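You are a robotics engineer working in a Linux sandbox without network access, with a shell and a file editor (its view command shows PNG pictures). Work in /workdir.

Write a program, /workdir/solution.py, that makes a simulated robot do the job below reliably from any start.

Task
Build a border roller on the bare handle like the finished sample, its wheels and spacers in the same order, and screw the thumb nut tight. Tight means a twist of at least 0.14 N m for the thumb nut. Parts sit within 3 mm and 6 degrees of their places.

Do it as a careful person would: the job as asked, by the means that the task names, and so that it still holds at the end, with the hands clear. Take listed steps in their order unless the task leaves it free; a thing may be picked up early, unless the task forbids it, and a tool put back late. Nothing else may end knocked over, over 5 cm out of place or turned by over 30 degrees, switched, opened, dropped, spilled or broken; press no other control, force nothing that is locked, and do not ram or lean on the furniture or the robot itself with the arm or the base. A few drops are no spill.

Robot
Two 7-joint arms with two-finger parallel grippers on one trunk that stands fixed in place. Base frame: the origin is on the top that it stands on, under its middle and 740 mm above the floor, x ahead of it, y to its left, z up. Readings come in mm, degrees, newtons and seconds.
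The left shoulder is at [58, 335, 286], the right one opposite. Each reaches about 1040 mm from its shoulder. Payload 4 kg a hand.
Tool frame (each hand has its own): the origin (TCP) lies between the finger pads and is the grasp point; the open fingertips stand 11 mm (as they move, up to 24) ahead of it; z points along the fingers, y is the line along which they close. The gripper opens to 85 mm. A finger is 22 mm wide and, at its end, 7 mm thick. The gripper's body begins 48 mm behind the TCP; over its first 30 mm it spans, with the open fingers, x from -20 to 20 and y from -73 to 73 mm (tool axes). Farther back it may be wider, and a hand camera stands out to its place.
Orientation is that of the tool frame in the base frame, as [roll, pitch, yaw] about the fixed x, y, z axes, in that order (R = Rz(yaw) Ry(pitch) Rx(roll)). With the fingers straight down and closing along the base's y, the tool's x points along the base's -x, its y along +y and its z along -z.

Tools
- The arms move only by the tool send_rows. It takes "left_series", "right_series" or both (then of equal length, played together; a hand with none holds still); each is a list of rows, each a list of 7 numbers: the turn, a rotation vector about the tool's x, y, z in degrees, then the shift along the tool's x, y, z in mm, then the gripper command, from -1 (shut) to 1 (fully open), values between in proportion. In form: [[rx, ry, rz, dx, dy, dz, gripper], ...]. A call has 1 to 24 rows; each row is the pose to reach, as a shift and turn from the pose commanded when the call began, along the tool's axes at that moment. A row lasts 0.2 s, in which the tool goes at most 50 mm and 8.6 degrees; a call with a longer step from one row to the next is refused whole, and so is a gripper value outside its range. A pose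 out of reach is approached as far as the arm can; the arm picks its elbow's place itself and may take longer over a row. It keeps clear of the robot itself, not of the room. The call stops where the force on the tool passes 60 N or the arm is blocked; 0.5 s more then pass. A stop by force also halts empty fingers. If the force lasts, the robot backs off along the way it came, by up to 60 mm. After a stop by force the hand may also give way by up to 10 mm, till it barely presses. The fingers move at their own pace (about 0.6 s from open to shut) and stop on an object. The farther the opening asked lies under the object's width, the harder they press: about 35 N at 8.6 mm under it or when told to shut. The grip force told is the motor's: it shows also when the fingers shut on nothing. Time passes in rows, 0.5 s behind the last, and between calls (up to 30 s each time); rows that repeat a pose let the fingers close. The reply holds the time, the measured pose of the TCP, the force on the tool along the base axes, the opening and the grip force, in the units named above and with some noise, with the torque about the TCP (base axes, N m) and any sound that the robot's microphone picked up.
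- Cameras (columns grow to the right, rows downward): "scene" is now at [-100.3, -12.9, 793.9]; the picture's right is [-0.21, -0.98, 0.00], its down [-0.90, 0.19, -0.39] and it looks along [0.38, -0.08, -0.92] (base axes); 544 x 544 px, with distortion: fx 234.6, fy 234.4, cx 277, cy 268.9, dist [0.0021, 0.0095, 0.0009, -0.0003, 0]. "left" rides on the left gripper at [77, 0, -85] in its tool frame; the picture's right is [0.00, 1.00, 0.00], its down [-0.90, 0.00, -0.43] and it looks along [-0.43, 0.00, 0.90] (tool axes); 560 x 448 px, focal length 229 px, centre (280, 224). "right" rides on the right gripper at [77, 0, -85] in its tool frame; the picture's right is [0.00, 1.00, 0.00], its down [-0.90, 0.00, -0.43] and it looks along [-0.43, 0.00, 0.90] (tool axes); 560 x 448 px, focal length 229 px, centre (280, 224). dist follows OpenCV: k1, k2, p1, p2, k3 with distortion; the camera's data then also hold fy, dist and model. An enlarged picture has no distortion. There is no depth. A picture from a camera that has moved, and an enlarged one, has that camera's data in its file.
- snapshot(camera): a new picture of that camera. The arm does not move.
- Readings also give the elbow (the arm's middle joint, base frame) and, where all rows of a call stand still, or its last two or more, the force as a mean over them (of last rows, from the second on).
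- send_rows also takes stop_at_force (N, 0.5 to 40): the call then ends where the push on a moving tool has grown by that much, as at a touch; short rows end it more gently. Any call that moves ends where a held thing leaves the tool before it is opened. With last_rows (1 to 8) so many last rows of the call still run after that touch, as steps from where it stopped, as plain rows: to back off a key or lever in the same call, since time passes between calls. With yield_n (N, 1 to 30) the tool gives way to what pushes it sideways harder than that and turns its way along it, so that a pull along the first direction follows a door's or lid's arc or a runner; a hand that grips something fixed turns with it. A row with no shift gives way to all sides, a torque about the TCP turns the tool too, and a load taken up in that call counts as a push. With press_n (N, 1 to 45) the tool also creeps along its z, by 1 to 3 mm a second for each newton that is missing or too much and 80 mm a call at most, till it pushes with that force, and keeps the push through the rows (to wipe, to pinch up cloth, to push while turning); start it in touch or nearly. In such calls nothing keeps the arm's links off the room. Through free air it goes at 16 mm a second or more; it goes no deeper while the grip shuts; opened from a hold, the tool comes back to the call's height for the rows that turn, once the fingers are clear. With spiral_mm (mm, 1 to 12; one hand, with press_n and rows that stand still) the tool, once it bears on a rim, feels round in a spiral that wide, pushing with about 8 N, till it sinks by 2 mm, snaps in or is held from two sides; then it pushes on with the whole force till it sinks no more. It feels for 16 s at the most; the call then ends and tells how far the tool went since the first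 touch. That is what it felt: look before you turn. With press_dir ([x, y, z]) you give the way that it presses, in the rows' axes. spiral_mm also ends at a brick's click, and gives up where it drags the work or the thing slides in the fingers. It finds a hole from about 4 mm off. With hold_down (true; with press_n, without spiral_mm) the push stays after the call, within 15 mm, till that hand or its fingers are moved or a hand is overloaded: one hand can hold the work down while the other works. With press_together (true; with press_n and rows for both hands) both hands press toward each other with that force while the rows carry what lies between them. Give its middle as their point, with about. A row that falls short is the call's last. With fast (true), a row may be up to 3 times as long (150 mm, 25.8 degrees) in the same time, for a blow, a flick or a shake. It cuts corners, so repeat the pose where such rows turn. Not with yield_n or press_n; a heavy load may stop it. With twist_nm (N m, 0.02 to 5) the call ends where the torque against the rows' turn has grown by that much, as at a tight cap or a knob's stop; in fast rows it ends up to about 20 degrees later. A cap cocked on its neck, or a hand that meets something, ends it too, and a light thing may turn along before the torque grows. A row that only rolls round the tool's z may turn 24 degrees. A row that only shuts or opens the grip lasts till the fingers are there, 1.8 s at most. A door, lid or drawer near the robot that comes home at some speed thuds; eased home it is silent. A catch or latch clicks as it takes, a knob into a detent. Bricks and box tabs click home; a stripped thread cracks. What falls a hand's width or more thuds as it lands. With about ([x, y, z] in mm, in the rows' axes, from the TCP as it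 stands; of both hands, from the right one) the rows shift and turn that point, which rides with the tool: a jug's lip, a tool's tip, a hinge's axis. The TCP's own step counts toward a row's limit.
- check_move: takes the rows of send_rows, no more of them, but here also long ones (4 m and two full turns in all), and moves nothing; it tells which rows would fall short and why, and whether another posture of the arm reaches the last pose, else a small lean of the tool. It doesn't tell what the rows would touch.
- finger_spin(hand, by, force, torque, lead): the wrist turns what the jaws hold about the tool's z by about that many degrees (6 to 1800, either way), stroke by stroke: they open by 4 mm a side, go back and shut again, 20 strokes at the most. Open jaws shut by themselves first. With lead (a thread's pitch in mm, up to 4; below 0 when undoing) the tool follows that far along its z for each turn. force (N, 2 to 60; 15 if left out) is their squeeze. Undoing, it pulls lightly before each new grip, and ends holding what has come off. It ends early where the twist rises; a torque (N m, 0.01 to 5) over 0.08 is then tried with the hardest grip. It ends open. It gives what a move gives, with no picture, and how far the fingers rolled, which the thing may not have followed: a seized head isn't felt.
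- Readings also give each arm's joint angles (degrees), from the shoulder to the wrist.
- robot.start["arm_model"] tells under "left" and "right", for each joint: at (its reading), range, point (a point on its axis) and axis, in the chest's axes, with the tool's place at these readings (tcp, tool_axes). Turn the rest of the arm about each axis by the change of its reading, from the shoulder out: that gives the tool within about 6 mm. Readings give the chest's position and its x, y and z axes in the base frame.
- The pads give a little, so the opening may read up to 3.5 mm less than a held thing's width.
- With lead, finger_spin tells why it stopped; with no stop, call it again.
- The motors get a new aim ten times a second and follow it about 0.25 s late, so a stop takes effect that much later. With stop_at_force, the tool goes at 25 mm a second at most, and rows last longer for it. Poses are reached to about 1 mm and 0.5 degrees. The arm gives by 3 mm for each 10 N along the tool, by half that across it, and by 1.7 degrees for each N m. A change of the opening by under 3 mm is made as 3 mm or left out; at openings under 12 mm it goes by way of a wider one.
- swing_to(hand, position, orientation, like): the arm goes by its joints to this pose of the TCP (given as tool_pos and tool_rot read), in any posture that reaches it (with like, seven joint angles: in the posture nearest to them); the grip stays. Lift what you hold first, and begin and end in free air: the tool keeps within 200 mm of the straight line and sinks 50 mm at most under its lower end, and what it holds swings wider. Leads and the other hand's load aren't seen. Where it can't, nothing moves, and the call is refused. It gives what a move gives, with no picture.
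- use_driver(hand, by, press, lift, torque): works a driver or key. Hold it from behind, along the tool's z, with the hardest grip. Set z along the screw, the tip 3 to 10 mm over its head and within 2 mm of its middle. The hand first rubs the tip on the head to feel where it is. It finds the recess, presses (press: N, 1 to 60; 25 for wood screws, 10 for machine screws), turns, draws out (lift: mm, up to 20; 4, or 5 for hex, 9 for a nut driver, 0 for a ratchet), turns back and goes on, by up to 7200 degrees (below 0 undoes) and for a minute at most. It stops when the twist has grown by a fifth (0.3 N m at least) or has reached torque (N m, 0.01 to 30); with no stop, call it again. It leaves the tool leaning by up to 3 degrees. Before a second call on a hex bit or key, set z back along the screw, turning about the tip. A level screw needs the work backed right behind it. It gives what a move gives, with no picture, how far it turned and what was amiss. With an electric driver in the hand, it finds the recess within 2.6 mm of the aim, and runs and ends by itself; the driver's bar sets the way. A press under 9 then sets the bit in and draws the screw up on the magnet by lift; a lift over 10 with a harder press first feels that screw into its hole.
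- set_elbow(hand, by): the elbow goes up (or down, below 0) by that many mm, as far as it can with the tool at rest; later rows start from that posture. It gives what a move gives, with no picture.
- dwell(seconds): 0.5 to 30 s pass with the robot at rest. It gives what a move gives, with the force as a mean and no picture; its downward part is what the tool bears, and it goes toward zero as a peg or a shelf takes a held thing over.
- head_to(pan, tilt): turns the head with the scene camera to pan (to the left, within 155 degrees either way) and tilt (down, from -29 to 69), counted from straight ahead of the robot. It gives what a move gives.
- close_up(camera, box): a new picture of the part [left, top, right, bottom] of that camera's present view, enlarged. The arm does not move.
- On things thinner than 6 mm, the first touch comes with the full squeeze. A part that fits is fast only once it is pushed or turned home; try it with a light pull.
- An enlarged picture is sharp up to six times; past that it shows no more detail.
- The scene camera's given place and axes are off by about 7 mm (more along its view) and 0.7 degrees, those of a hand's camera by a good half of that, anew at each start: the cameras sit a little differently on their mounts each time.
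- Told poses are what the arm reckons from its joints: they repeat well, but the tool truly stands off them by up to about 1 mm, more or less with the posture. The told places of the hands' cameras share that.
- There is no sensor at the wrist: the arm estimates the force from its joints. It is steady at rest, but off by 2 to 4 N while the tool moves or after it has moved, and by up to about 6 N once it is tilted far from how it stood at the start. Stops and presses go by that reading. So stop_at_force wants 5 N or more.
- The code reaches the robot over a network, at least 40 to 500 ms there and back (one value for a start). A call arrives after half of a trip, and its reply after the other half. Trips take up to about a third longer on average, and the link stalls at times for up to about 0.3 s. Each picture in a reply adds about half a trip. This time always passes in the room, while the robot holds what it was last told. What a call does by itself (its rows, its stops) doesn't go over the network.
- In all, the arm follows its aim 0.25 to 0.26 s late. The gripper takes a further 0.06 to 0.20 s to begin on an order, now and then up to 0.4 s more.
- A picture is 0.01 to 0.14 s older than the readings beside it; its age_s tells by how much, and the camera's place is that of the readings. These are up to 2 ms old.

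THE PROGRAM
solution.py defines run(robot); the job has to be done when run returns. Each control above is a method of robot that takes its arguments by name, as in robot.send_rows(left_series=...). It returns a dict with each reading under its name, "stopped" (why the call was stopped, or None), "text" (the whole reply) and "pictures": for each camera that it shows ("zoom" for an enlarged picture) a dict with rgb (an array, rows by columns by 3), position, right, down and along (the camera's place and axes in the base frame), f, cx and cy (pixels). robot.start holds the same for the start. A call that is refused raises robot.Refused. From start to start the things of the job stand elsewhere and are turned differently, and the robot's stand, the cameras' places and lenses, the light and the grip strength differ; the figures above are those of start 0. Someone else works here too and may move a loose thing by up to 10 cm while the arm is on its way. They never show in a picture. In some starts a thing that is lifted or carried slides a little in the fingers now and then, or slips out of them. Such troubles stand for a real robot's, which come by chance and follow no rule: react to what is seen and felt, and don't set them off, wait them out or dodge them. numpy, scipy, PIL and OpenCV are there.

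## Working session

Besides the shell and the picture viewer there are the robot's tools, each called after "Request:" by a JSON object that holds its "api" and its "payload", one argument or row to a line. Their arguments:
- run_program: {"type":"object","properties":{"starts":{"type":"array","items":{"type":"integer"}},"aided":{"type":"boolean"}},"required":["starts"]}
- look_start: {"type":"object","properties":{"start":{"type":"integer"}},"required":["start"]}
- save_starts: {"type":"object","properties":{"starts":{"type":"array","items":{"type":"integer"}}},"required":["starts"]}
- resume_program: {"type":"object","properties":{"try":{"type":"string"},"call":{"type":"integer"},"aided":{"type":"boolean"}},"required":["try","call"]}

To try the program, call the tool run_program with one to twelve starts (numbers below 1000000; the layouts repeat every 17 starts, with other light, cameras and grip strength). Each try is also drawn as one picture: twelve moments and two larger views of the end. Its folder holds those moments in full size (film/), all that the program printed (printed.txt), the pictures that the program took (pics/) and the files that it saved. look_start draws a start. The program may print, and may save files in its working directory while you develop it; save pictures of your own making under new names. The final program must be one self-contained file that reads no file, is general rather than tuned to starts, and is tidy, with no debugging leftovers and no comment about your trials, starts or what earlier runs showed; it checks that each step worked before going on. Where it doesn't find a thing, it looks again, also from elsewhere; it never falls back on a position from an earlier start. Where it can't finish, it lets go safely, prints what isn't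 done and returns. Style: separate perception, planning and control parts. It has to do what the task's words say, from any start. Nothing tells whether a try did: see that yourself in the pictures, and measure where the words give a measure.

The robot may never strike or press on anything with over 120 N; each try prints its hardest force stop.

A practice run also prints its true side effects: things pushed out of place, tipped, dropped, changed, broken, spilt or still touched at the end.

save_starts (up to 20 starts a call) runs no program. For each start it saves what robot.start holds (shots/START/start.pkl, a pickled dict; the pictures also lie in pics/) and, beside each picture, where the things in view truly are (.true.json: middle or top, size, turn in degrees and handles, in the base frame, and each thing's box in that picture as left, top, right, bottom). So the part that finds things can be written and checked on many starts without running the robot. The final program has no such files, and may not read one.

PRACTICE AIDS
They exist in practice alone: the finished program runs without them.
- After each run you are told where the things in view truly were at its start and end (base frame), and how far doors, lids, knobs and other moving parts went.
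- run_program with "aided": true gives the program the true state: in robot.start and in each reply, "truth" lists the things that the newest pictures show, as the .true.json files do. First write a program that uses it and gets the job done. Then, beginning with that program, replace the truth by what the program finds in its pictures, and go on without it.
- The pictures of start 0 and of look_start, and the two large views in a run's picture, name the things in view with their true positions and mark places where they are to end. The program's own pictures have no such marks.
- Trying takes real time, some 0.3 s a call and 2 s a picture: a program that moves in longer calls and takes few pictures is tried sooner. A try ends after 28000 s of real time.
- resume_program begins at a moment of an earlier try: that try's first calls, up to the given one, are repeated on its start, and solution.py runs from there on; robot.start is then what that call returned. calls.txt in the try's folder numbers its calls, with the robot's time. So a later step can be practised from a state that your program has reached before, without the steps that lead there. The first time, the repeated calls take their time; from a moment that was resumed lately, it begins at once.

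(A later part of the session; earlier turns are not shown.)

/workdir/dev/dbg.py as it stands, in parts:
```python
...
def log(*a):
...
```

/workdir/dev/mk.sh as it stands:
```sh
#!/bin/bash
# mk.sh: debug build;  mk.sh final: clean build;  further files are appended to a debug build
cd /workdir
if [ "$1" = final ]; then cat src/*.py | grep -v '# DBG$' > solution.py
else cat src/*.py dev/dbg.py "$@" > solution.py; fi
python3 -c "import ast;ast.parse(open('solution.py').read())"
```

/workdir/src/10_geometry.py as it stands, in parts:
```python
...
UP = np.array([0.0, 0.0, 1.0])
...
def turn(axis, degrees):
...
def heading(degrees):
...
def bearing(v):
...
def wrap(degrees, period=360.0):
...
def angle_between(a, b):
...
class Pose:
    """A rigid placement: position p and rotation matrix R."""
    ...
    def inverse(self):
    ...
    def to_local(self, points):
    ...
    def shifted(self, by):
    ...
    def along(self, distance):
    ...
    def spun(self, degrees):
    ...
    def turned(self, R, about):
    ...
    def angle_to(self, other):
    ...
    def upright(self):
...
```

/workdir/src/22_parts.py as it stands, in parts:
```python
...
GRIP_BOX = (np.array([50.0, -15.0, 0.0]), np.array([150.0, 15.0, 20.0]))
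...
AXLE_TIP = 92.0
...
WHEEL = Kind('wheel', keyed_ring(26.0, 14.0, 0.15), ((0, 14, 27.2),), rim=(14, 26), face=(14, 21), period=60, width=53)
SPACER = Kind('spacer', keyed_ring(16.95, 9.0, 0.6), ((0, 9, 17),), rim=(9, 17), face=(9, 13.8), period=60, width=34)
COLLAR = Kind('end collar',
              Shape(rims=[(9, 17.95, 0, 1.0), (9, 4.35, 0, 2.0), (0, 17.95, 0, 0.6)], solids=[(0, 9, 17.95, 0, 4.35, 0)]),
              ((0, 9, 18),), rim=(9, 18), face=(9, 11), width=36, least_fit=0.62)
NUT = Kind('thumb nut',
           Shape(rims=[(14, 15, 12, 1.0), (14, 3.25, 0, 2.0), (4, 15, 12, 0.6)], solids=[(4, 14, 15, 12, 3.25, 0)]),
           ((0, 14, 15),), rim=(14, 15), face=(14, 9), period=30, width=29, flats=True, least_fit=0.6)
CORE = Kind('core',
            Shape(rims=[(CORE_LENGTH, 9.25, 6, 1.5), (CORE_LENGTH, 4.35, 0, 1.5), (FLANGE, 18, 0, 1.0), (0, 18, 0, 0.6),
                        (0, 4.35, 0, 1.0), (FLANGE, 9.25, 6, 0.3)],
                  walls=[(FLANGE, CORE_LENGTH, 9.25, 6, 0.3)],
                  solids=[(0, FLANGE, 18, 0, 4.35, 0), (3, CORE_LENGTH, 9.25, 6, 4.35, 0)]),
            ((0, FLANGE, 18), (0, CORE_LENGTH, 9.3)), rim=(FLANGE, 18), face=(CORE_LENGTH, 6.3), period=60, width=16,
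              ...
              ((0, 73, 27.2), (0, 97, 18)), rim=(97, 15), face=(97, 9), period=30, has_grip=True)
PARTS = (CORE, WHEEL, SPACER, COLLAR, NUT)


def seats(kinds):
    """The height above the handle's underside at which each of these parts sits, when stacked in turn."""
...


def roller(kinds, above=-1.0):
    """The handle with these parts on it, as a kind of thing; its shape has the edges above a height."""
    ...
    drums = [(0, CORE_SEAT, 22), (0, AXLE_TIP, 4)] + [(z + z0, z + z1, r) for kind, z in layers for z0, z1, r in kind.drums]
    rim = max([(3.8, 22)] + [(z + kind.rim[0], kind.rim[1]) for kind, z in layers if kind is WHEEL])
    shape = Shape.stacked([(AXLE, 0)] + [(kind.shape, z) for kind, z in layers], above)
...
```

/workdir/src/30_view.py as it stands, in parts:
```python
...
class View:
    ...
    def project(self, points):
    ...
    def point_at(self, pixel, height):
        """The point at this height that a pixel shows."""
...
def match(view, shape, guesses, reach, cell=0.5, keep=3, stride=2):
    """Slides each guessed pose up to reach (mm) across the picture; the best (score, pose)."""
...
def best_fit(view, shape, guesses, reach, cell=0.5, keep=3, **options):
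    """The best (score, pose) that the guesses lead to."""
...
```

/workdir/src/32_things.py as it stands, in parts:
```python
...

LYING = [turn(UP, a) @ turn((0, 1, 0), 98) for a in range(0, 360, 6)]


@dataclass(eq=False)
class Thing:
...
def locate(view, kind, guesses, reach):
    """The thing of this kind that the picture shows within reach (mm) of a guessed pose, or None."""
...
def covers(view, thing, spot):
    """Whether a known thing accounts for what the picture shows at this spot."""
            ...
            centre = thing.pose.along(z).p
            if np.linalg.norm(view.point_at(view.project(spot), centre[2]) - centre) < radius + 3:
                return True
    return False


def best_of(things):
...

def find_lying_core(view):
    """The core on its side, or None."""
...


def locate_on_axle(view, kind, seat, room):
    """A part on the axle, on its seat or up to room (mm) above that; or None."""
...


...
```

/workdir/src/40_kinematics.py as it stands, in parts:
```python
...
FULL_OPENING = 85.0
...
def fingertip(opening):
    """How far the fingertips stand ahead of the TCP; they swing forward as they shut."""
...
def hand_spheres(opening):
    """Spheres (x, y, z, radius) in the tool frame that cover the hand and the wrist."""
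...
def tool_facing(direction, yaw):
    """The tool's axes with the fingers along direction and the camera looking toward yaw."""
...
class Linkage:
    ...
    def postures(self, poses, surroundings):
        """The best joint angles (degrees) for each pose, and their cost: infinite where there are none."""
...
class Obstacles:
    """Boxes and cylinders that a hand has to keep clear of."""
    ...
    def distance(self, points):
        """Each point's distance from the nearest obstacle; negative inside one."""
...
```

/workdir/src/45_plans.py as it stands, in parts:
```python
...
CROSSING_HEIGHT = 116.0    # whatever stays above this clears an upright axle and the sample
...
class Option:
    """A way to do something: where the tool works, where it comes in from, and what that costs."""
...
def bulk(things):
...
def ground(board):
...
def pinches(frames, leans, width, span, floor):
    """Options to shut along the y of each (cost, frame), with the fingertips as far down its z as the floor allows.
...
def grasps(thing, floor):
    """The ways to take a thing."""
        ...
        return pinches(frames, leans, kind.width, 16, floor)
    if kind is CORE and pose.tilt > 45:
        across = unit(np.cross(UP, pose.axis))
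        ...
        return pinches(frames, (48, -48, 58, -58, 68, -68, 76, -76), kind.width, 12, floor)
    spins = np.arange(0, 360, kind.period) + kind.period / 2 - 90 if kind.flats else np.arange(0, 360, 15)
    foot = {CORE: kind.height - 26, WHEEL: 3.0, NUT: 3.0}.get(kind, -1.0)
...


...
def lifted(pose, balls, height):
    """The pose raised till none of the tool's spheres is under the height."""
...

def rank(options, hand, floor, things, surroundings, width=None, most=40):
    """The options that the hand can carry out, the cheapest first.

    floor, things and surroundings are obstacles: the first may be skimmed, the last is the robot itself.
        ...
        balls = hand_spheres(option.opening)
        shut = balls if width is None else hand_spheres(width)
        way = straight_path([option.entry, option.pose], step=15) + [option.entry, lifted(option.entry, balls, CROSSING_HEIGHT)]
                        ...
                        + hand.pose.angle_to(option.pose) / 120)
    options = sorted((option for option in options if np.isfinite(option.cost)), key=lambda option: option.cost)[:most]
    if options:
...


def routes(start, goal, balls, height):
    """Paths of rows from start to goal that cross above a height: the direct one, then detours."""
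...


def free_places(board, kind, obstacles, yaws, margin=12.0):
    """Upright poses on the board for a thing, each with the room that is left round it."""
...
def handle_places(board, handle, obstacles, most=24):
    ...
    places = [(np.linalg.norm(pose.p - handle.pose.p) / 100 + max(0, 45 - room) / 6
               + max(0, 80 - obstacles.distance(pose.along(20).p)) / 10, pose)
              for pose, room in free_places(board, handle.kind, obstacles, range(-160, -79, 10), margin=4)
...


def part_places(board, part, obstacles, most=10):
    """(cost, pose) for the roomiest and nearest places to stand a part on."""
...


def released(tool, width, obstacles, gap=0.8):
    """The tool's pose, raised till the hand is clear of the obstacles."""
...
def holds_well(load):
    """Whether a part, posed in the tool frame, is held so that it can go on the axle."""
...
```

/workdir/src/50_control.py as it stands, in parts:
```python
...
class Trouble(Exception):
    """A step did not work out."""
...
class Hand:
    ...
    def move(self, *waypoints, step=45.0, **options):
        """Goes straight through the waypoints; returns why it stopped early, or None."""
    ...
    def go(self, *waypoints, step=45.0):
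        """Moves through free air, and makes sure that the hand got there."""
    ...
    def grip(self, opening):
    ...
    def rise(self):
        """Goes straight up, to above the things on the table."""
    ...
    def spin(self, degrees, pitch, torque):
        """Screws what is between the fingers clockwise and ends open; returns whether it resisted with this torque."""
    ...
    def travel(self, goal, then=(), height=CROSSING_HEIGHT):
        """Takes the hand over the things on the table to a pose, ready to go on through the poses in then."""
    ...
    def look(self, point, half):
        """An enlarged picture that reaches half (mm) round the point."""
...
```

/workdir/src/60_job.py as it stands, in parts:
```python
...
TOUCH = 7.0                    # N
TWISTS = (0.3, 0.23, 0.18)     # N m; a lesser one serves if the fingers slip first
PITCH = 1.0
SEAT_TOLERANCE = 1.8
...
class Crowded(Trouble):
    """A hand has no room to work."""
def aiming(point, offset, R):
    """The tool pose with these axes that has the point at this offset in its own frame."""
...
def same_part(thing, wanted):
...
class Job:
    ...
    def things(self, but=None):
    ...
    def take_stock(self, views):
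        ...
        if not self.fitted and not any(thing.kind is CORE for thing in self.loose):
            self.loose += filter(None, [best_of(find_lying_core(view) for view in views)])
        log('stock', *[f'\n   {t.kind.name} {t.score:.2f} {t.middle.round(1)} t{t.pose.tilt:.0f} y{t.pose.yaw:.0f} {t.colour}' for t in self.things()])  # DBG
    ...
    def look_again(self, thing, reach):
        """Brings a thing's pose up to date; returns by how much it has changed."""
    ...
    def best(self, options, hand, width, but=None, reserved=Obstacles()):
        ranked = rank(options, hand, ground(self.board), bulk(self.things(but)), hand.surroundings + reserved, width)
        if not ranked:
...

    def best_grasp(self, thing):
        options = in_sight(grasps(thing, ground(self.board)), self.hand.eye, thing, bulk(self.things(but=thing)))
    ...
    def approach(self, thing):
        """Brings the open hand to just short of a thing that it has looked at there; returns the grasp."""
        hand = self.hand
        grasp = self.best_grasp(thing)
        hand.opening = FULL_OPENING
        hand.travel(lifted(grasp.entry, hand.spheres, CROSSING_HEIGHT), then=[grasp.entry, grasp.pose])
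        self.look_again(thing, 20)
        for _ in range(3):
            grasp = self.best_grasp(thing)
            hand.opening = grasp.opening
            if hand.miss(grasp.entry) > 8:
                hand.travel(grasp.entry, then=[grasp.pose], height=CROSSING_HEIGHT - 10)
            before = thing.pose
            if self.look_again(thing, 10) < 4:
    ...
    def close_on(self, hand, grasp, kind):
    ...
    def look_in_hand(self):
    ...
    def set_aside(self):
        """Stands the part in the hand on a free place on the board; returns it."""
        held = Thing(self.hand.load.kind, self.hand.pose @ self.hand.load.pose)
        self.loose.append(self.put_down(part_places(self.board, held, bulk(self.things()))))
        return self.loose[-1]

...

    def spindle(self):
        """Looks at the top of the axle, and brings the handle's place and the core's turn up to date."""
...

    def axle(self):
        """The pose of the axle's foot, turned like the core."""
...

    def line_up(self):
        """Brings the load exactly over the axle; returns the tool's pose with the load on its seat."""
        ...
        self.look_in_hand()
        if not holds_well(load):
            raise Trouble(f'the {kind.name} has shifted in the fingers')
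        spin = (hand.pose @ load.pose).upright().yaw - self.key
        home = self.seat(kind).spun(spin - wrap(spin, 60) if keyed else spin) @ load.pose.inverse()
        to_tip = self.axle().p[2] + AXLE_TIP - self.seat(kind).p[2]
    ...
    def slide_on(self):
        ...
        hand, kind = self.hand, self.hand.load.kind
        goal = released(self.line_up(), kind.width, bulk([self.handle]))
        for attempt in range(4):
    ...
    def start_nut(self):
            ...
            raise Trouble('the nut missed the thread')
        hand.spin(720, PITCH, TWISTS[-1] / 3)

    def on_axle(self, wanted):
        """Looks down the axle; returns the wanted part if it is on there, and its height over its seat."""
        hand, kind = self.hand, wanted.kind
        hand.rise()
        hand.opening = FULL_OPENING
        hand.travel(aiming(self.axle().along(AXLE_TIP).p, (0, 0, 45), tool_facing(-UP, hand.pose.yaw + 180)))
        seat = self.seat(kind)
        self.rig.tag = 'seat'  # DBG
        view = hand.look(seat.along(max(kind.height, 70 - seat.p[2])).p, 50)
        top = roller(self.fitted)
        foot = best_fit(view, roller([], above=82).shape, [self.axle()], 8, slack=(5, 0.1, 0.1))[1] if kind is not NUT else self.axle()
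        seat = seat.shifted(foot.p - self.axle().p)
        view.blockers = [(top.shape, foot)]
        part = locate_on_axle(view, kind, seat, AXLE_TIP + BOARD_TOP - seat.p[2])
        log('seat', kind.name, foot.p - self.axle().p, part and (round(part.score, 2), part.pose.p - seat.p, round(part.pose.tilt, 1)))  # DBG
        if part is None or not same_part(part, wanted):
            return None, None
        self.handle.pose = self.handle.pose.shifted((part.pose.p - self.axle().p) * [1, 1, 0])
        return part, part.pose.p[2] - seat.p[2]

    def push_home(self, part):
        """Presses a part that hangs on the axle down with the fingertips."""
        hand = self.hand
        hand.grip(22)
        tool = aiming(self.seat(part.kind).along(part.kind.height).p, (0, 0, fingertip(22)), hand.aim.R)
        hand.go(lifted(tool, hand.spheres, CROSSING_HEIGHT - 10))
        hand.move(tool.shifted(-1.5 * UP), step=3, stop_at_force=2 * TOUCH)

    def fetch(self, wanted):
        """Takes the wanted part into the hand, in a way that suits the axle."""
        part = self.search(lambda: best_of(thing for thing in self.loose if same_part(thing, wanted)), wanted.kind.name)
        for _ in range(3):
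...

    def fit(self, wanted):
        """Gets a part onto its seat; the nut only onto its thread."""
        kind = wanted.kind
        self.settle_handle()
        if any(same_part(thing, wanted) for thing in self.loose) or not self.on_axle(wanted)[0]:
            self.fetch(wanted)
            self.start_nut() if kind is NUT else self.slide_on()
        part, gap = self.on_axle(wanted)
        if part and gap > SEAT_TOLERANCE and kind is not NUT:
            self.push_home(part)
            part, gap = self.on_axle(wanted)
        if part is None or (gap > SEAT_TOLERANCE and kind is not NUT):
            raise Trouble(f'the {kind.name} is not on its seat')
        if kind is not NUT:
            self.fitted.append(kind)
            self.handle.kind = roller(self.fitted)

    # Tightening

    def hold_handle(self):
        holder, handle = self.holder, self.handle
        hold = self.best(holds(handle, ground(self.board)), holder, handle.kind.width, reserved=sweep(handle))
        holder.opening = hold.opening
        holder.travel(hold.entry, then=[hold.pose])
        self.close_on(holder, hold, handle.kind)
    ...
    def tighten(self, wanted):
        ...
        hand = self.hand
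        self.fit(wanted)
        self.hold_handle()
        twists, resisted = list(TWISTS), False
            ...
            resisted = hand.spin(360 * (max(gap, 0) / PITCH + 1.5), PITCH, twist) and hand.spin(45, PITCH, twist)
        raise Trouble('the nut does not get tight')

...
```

```bash
cd /workdir && python3 - <<'E'
def sub(p,*pairs):
    s=open(p).read()
    for a,b in pairs:
        if isinstance(a,tuple):
            i=s.index(a[0]); j=s.index(a[1],i+1); s=s[:i]+b+s[j:]
        else:
            assert a in s,a
            s=s.replace(a,b)
    open(p,'w').write(s)
open('dev/sub.py','w').write('''def sub(p,*pairs):
    p='/workdir/src/'+p; s=open(p).read()
    for a,b in pairs:
        if isinstance(a,tuple):
            i=s.index(a[0]); j=s.index(a[1],i+1); s=s[:i]+b+s[j:]
        else:
            assert a in s,a
            s=s.replace(a,b)
    open(p,'w').write(s)
''')
sub('src/22_parts.py',
("    rim = max([(3.8, 22)]","    drums += [(AXLE_TIP, AXLE_TIP + NUT.height, 15)] * (NUT in kinds)\n    rim = max([(3.8, 22)]"))
sub('src/45_plans.py',
(("    if kind is CORE and pose.tilt > 45:","    spins = np.arange(0, 360, kind.period)"),'''    if pose.tilt > 45:
        under = Pose(pose.along(max(kind.height - 18, kind.height / 2)).p - 7 * UP)
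        frames = [(0, under.spun(bearing(pose.axis) + a)) for a in (0, 180)]
        options = pinches(frames, range(-50, 51, 10), kind.width, 12, floor)
        for option in options:
            option.cost += angle_between(-option.pose.axis, pose.axis) / 2
        return options
'''),
(("    options = sorted((option for option in options if np.isfinite(option.cost)), key=lambda option: option.cost)[:most]","def routes("),
'''    options = cheapest_first(options)
    for first in range(0, len(options), batch):
        some = options[first:first + batch]
        ends = [pose for option in some for pose in (option.pose, option.entry)]
        for option, strain in zip(some, hand.linkage.postures(ends, surroundings)[1].reshape(-1, 2)):
            option.cost += strain.max()
        if cheapest_first(some):
            return cheapest_first(some)[0]
    return None


'''),
('''def rank(options, hand, floor, things, surroundings, width=None, most=40):
    """The options that the hand can carry out, the cheapest first.
''','''def cheapest_first(options):
    return sorted((option for option in options if np.isfinite(option.cost)), key=lambda option: option.cost)


def choose(options, hand, width, floor, things, surroundings, batch=40):
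    """The best option that the hand can carry out with a thing of this width, or None.
'''),
("shut = balls if width is None else hand_spheres(width)","shut = hand_spheres(width)"),
("+ max(0, 80 - obstacles.distance(pose.along(20).p)) / 10, pose)","+ max(0, 80 - obstacles.distance(pose.along(20).p)) / 10 + abs(board.to_local(pose.p)[1]) / 20, pose)"),
(("def part_places(","def released("),'''def part_places(board, load, near, obstacles, shoulder, most=8):
    """(cost, pose) for roomy places near a point to stand a held part on, or else to lay it on, its top away from the arm."""
    kind = load.kind
    spots = [(np.linalg.norm(pose.p - near) / 100 + max(0, 60 - room) / 6 + max(0, 280 - pose.p[0]) / 30
              + abs(board.to_local(pose.p)[1]) / 40, pose)
             for pose, room in free_places(board, kind, obstacles, [0], margin=20) if room > 20]
    across = bearing(load.pose.R[1]) - 90
    places = []
    for (cost, spot), yaw in itertools.product(sorted(spots, key=lambda spot: spot[0])[:most], range(0, 360, 30)):
        places.append((cost, spot.spun(yaw)))
        if load.pose.tilt < 135 and heading(yaw) @ (spot.p - shoulder) > 0:
            lying = Pose(spot.p + kind.rim[1] * UP - kind.height / 2 * heading(yaw), on_its_side(kind, yaw))
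            places += [(cost + 20, lying.spun(a - across)) for a in (0, 180)]
    return places


'''))
sub('src/22_parts.py',
("def seats(kinds):",'''def on_its_side(kind, yaw):
    """The axes of a part that lies with its top toward yaw; the core's top end drops to the ground."""
    return turn(UP, yaw) @ turn((0, 1, 0), 98 if kind is CORE else 90)


def seats(kinds):'''))
sub('src/32_things.py',
("LYING = [turn(UP, a) @ turn((0, 1, 0), 98) for a in range(0, 360, 6)]\n\n\n",""),
(("def find_lying_core(","def locate_on_axle("),'''def find_lying_core(view, known):
    """The core on its side, apart from the known things; or None."""
    pixels = itertools.product(*[np.linspace(0, size, 9)[1::2] for size in view.size])
    spots = [view.point_at(np.array(pixel), 17) for pixel in pixels]
    reach = 0.7 * np.linalg.norm(spots[5] - spots[9])
    attitudes = [on_its_side(CORE, yaw) for yaw in range(0, 360, 6)]
    rough = [match(view, CORE.shape, [Pose(spot, R).along(-20) for R in attitudes], reach, cell=2.0, keep=1, stride=4)
             for spot in spots]
    rough = [fit for fit in sum(rough, []) if not any(covers(view, thing, fit[1].along(20).p) for thing in known)]
    found = [locate(view, CORE, [pose.turned(turn(UP, a), pose.along(20).p) for a in range(-9, 10, 3)], 6)
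             for _, pose in sorted(rough, key=lambda fit: -fit[0])[:4]]
    return best_of(found)


def locate_spindle(view, stacks, pose):
    """The pose of the axle's foot, turned like the core, with one of these stacks on it; or None."""
    tops = [roller(stack, above=60 if stack else -1) for stack in stacks]
    fits = [best_fit(view, top.shape, [pose.spun(a) for a in np.arange(0, top.period, 5)], 10, slack=(5, 0.2, 0.5)) for top in tops]
    score, seen = max(fits, key=lambda fit: fit[0])
    log('spindle', [round(f[0], 2) for f in fits], seen.along(85).p, round(seen.tilt, 2), round(wrap(seen.yaw, 60), 1))  # DBG
    return seen.along(85).upright().along(-85) if score > 0.4 else None


'''),
("""            if np.linalg.norm(view.point_at(view.project(spot), centre[2]) - centre) < radius + 3:
                return True
    return False""","""            if np.linalg.norm(view.point_at(view.project(spot), centre[2]) - centre) < radius + 3:
                return True
    low, high = GRIP_BOX
    x, y, _ = thing.pose.to_local(view.point_at(view.project(spot), thing.pose.p[2] + high[2]))
    return thing.kind.has_grip and 0 < x < high[0] and low[1] < y < high[1]"""))
sub('src/60_job.py',
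("find_lying_core(view) for view","find_lying_core(view, self.things()) for view"),
(("        ranked = rank(","    def best_grasp"),'''        option = choose(options, hand, width, ground(self.board), bulk(self.things(but)), hand.surroundings + reserved)
        if option is None:
            raise Crowded(f'the {hand.name} hand has no room to work')
        log('option', round(option.cost, 1), option.pose.p, 'lean', round(180 - option.pose.tilt), 'yaw', round(wrap(option.pose.yaw + 180 - 135) + 135), 'open', option.opening)  # DBG
        return option

'''),
("""        self.look_again(thing, 20)
        for _ in range(3):""","""        self.look_again(thing, 20)
        if thing.kind.has_grip:
            grasp = self.best_grasp(thing)
            hand.opening = grasp.opening
            hand.travel(grasp.entry, then=[grasp.pose])
            return grasp
        for _ in range(3):"""),
(("        held = Thing(self.hand.load.kind","        return self.loose[-1]"),'''        hand = self.hand
        self.loose.append(self.put_down(part_places(self.board, hand.load, hand.pose.p, bulk(self.things()), hand.linkage.shoulder)))
'''),
(("    def spindle(self):","    def axle(self):"),'''    def spindle(self, *stacks):
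        """Looks at the top of the axle, and brings the handle's place and the core's turn up to date."""
        hand = self.hand
        self.rig.tag = 'spindle'  # DBG
        view = hand.look(self.axle().along(75 if self.fitted else 55).p, 30)
        if hand.load:
            view.blockers = [(hand.load.kind.shape, hand.pose @ hand.load.pose)]
        seen = locate_spindle(view, stacks, self.axle())
        if seen is None:
            raise Trouble('the handle is not where it was')
        self.key = seen.yaw
        self.handle.pose = Pose(seen.p, self.handle.pose.upright().R)

'''),
(("    def line_up(self):","        if not holds_well(load):"),'''    def come_over(self):
        """Carries the load to beside the axle's tip, from where the camera sees both."""
        hand, load = self.hand, self.hand.load
        kind = load.kind
        tools = [self.seat(kind).spun(a) @ load.pose.inverse() for a in range(0, 360, 60 if kind in KEYED else 20)]
        tools = [released(tool, kind.width, bulk([self.handle])) for tool in tools]
        choice = self.best([Option(0, tool, tool.shifted(40 * UP), kind.width + 16) for tool in tools], hand, kind.width, but=self.handle)
        above = lifted(choice.pose, hand.spheres, CROSSING_HEIGHT - 6)
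        hand.travel(above.shifted(-48 * heading(above.yaw)), then=[above, choice.pose], height=CROSSING_HEIGHT - 6)

    def line_up(self):
        """Brings the load exactly over the axle; returns the tool's pose with the load on its seat."""
        hand, load = self.hand, self.hand.load
        kind = load.kind
        self.spindle(self.fitted)
        self.look_in_hand()
'''),
("if keyed else spin","if kind in KEYED else spin"),
("""        goal = released(self.line_up()""","""        self.come_over()
        goal = released(self.line_up()"""),
('''        hand = self.hand
        home = self.line_up()
''','''        hand = self.hand
        self.come_over()
        self.hold_handle()
        home = self.line_up()
'''),
("hand.spin(720, PITCH, TWISTS[-1] / 3)","hand.spin(720, PITCH, TWISTS[-1])"),
(("    def on_axle(self","    def fetch("),'''    def on_axle(self, wanted):
        """Looks down the axle; returns the wanted part if it is on there, else None."""
        hand, kind = self.hand, wanted.kind
        hand.rise()
        hand.opening = FULL_OPENING
        hand.travel(aiming(self.axle().along(AXLE_TIP).p, (0, 0, 45), tool_facing(-UP, hand.pose.yaw + 180)))
        below = [other for other in self.fitted if other is not NUT]
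        self.spindle(below, [*below, kind])
        seat = self.seat(kind)
        self.rig.tag = 'seat'  # DBG
        view = hand.look(seat.along(max(kind.height, 70 - seat.p[2])).p, 50)
        view.blockers = [(roller(below).shape, self.axle())]
        part = locate_on_axle(view, kind, seat, self.axle().along(AXLE_TIP).p[2] - seat.p[2])
        log('seat', kind.name, part and (round(part.score, 2), part.pose.p - seat.p, round(part.pose.tilt, 1)))  # DBG
        return part if part and same_part(part, wanted) else None

    def gap(self, part):
        """How high a part on the axle is over its seat."""
        return part.pose.p[2] - self.seat(part.kind).p[2]

    def push_home(self, part):
        """Presses a part that hangs on the axle down with the fingertips."""
        hand, opening = self.hand, 22 if part.kind in KEYED else 12
        hand.grip(opening)
        tool = aiming(self.seat(part.kind).along(part.kind.height).p, (0, 0, fingertip(opening)), hand.aim.R)
        hand.go(lifted(tool, hand.spheres, CROSSING_HEIGHT - 10))
        hand.move(tool.shifted(-2 * UP), step=3, stop_at_force=2 * TOUCH)
        if hand.pose.p[2] > tool.p[2] + 1.5:
            raise Trouble(f'the {part.kind.name} is stuck on the axle')

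'''),
(("    def fit(self","    # Tightening"),'''    def fit(self, wanted):
        """Gets a part onto its seat; the nut only onto its thread."""
        kind = wanted.kind
        self.settle_handle()
        part = self.on_axle(wanted)
        if part is None:
            self.fetch(wanted)
            self.start_nut() if kind is NUT else self.slide_on()
            part = self.on_axle(wanted)
        if part is None:
            raise Trouble(f'the {kind.name} is not on the axle')
        if kind is not NUT and self.gap(part) > SEAT_TOLERANCE:
            self.push_home(part)
        if kind is not NUT or NUT not in self.fitted:
            self.fitted.append(kind)
        self.handle.kind = roller(self.fitted)
        return part

'''),
("""        holder, handle = self.holder, self.handle
""","""        holder, handle = self.holder, self.handle
        if holder.width < handle.kind.width + 4:
            return
"""),
(("        self.fit(wanted)\n        self.hold_handle()","        raise Trouble('the nut does not get tight')"),'''        nut = self.fit(wanted)
        self.hold_handle()
        twists = list(TWISTS)
        for _ in range(6):
            twist = twists.pop(0) if self.gap(nut) < SEAT_TOLERANCE else twists[0]
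            grasp = min(grasps(Thing(NUT, nut.pose.upright()), Obstacles()),
                        key=lambda option: option.cost + hand.pose.angle_to(option.pose) / 120)
            hand.opening = grasp.opening
            hand.go(grasp.entry)
            self.close_on(hand, grasp, NUT)
            resisted = hand.spin(360 * (max(self.gap(nut), 0) / PITCH + 1.5), PITCH, twist) and hand.spin(45, PITCH, twist)
            nut = self.on_axle(wanted)
            if nut is None or not twists:
                break
            if resisted and self.gap(nut) < SEAT_TOLERANCE:
                return
'''))
sub('src/22_parts.py',("PARTS = (CORE, WHEEL, SPACER, COLLAR, NUT)\n","PARTS = (CORE, WHEEL, SPACER, COLLAR, NUT)\nKEYED = (WHEEL, SPACER)\n"))
E
dev/mk.sh
```

```text
(no output)
```

Request:
{"api": "run_program", "payload": {
  "starts": [4,0,1],
  "aided": true
}}

```text
start 4: the program ran to its end; ended at 621 s after 230 calls; force stops 0; side effects: none; picture: runs/020_start4/film.png
truly, at the start (base frame, mm): roller handle middle [361.0, 64.0, 54.0], turned -145.0 degrees; roller core middle [198.0, 34.0, 40.0], turned 110.0 degrees; pink pattern wheel middle [535.0, 88.0, 15.0], turned -173.0 degrees; black spacer middle [147.0, 7.0, 9.0], turned 132.0 degrees; green pattern wheel middle [211.0, -148.0, 15.0], turned 24.0 degrees; black spacer middle [597.0, 151.0, 13.0], turned 148.0 degrees; yellow pattern wheel middle [392.0, -56.0, 15.0], turned -57.0 degrees; end collar middle [100.0, -124.0, 13.0], turned 138.0 degrees; thumb nut middle [442.0, 53.0, 15.0], turned -135.0 degrees; sample roller middle [486.0, 267.0, 56.0], turned 45.0 degrees; roller parts board middle [371.0, 67.0, 4.0], turned 45.0 degrees; green t-shirt middle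 [416.0, 422.0, 23.0], its own corners (two of the hem, then the upper outer ends) [[493.0, 373.0, 2.0], [485.0, 464.0, 15.0], [439.0, 523.0, 11.0], [369.0, 325.0, 1.0]], the middle of its top edge [364.0, 521.0, 14.0], 24% lying open; lantern post middle [613.0, 542.0, 65.0], turned 45.0 degrees; lantern post middle [574.0, 581.0, 65.0], turned 45.0 degrees; lantern post middle [653.0, 582.0, 65.0], turned 45.0 degrees
truly, at the end (base frame, mm): roller handle middle [363.0, 65.0, 54.0], turned -145.0 degrees; pink pattern wheel middle [415.0, 102.0, 27.0], turned 171.0 degrees; green pattern wheel middle [416.0, 102.0, 50.0], turned 50.0 degrees; black spacer middle [416.0, 102.0, 38.0], turned 170.0 degrees; yellow pattern wheel middle [415.0, 102.0, 73.0], turned -70.0 degrees; end collar middle [415.0, 102.0, 85.0], turned 139.0 degrees; thumb nut middle [415.0, 101.0, 98.0], turned -141.0 degrees; green t-shirt middle [416.0, 422.0, 23.0], its own corners (two of the hem, then the upper outer ends) [[493.0, 373.0, 2.0], [485.0, 464.0, 15.0], [439.0, 523.0, 11.0], [369.0, 325.0, 1.0]], the middle of its top edge [364.0, 521.0, 14.0], 24% lying open; sample roller middle [486.0, 267.0, 56.0], turned 45.0 degrees; lantern post middle [574.0, 581.0, 65.0], turned 45.0 degrees; lantern post middle [613.0, 542.0, 65.0], turned 45.0 degrees; purple lantern panel middle [558.0, 637.0, 57.0], turned 45.0 degrees; green lantern panel middle [534.0, 661.0, 57.0], turned 45.0 degrees; purple lantern panel middle [510.0, 685.0, 57.0], turned 45.0 degrees; lantern post middle [614.0, 621.0, 65.0], turned 45.0 degrees; lantern post middle [653.0, 582.0, 65.0], turned 45.0 degrees

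start 0: the program crashed; ended at 631 s after 370 calls; force stops 0; side effects: roller nut is still touched; picture: runs/020_start0/film.png
truly, at the start (base frame, mm): roller handle middle [342.0, 28.0, 54.0], turned 132.0 degrees; roller core middle [139.0, 41.0, 32.0], turned 42.0 degrees; pink pattern wheel middle [545.0, 87.0, 15.0], turned 25.0 degrees; black spacer middle [97.0, -10.0, 5.0], turned -102.0 degrees; green pattern wheel middle [169.0, -161.0, 15.0], turned 41.0 degrees; black spacer middle [525.0, 177.0, 13.0], turned -109.0 degrees; yellow pattern wheel middle [192.0, -39.0, 15.0], turned 131.0 degrees; end collar middle [141.0, -227.0, 13.0], turned 80.0 degrees; thumb nut middle [428.0, 99.0, 15.0], turned -18.0 degrees; sample roller middle [452.0, 230.0, 56.0], turned 46.0 degrees; green t-shirt middle [381.0, 386.0, 23.0], its own corners (two of the hem, then the upper outer ends) [[458.0, 337.0, 2.0], [450.0, 429.0, 15.0], [404.0, 488.0, 11.0], [334.0, 290.0, 1.0]], the middle of its top edge [328.0, 485.0, 14.0], 24% lying open; lantern post middle [578.0, 507.0, 65.0], turned 45.0 degrees; roller parts board middle [339.0, 30.0, 4.0], turned 46.0 degrees; lantern post middle [539.0, 546.0, 65.0], turned 45.0 degrees; lantern post middle [617.0, 547.0, 65.0], turned 45.0 degrees; lantern post middle [578.0, 586.0, 65.0], turned 45.0 degrees
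truly, at the end (base frame, mm): roller handle middle [308.0, -25.0, 54.0], turned -119.0 degrees; pink pattern wheel middle [339.0, 30.0, 27.0], turned 49.0 degrees; green pattern wheel middle [339.0, 30.0, 50.0], turned 50.0 degrees; black spacer middle [339.0, 30.0, 38.0], turned -131.0 degrees; yellow pattern wheel middle [339.0, 30.0, 73.0], turned 109.0 degrees; end collar middle [340.0, 30.0, 85.0], turned 67.0 degrees; thumb nut middle [375.0, 63.0, 116.0], turned -62.0 degrees; roller parts board middle [339.0, 30.0, 4.0], turned 46.0 degrees; sample roller middle [452.0, 230.0, 56.0], turned 46.0 degrees; green t-shirt middle [381.0, 386.0, 23.0], its own corners (two of the hem, then the upper outer ends) [[458.0, 337.0, 2.0], [450.0, 429.0, 15.0], [404.0, 488.0, 11.0], [334.0, 290.0, 1.0]], the middle of its top edge [328.0, 485.0, 14.0], 24% lying open
Trouble: the wheel is not where it was
Trouble: the right hand has no room to work
Trouble: the right hand has no room to work
Trouble: the right hand has no room to work
Trouble: the right hand has no room to work
Trouble: the right hand has no room to work
Trouble: the right hand has no room to work
Traceback (most recent call last):
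  File "solution.py", line 1833, in run
    Job(robot).build()
    ~~~~~~~~~~~~~~~~^^
  File "solution.py", line 1827, in build
    self.persist(self.tighten, nut)
    ~~~~~~~~~~~~^^^^^^^^^^^^^^^^^^^
  File "solution.py", line 1813, in persist
    return step(*arguments)
  File "solution.py", line 1777, in tighten
    nut = self.fit(wanted)
  File "solution.py", line 1744, in fit
    self.start_nut() if kind is NUT else self.slide_on()
    ~~~~~~~~~~~~~~^^
  File "solution.py", line 1687, in start_nut
    self.hold_handle()
    ~~~~~~~~~~~~~~~~^^
  File "solution.py", line 1761, in hold_handle
    hold = self.best(holds(handle, ground(self.board)), holder, handle.kind.width, reserved=sweep(handle))
  File "solution.py", line 1514, in best
    raise Crowded(f'the {hand.name} hand has no room to work')
<run_path>.Crowded: the right hand has no room to work

start 1: the program crashed; ended at 666 s after 322 calls; force stops 0; side effects: none; picture: runs/020_start1/film.png
truly, at the start (base frame, mm): roller handle middle [343.0, 108.0, 54.0], turned -136.0 degrees; roller core middle [174.0, 92.0, 13.0], turned -129.0 degrees; pink pattern wheel middle [621.0, 228.0, 15.0], turned -169.0 degrees; black spacer middle [140.0, 32.0, 5.0], turned 104.0 degrees; green pattern wheel middle [219.0, -195.0, 15.0], turned 129.0 degrees; black spacer middle [553.0, 105.0, 13.0], turned 166.0 degrees; yellow pattern wheel middle [398.0, -64.0, 14.0], turned -117.0 degrees; end collar middle [81.0, -100.0, 13.0], turned 118.0 degrees; thumb nut middle [479.0, 50.0, 15.0], turned 12.0 degrees; sample roller middle [486.0, 267.0, 56.0], turned 45.0 degrees; green t-shirt middle [416.0, 422.0, 23.0], its own corners (two of the hem, then the upper outer ends) [[493.0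, 373.0, 2.0], [485.0, 464.0, 15.0], [439.0, 523.0, 11.0], [369.0, 325.0, 1.0]], the middle of its top edge [364.0, 521.0, 14.0], 24% lying open; roller parts board middle [371.0, 67.0, 4.0], turned 45.0 degrees
truly, at the end (base frame, mm): roller handle middle [361.0, 70.0, 54.0], turned -140.0 degrees; roller core middle [410.0, 112.0, 48.0], turned -73.0 degrees; pink pattern wheel middle [410.0, 112.0, 27.0], turned 168.0 degrees; green pattern wheel middle [411.0, 112.0, 50.0], turned 107.0 degrees; black spacer middle [410.0, 112.0, 38.0], turned 167.0 degrees; yellow pattern wheel middle [411.0, 112.0, 73.0], turned -74.0 degrees; end collar middle [410.0, 112.0, 85.0], turned 114.0 degrees; thumb nut middle [410.0, 112.0, 102.0], turned 16.0 degrees; roller parts board middle [371.0, 67.0, 4.0], turned 45.0 degrees; sample roller middle [486.0, 267.0, 56.0], turned 45.0 degrees; green t-shirt middle [416.0, 422.0, 23.0], its own corners (two of the hem, then the upper outer ends) [[493.0, 373.0, 2.0], [485.0, 464.0, 15.0], [439.0, 523.0, 11.0], [369.0, 325.0, 1.0]], the middle of its top edge [364.0, 521.0, 14.0], 24% lying open
Trouble: the core is not where it was
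Trouble: the handle is not where it was
Trouble: the handle is not where it was
Trouble: the handle is not where it was
Trouble: the handle is not where it was
Trouble: the handle is not where it was
Trouble: the handle is not where it was
Traceback (most recent call last):
  File "solution.py", line 1833, in run
    Job(robot).build()
    ~~~~~~~~~~~~~~~~^^
  File "solution.py", line 1827, in build
    self.persist(self.tighten, nut)
    ~~~~~~~~~~~~^^^^^^^^^^^^^^^^^^^
  File "solution.py", line 1813, in persist
    return step(*arguments)
  File "solution.py", line 1777, in tighten
    nut = self.fit(wanted)
  File "solution.py", line 1741, in fit
    part = self.on_axle(wanted)
  File "solution.py", line 1703, in on_axle
    self.spindle(below, [*below, kind])
    ~~~~~~~~~~~~^^^^^^^^^^^^^^^^^^^^^^^
  File "solution.py", line 1630, in spindle
    raise Trouble('the handle is not where it was')
<run_path>.Trouble: the handle is not where it was
```

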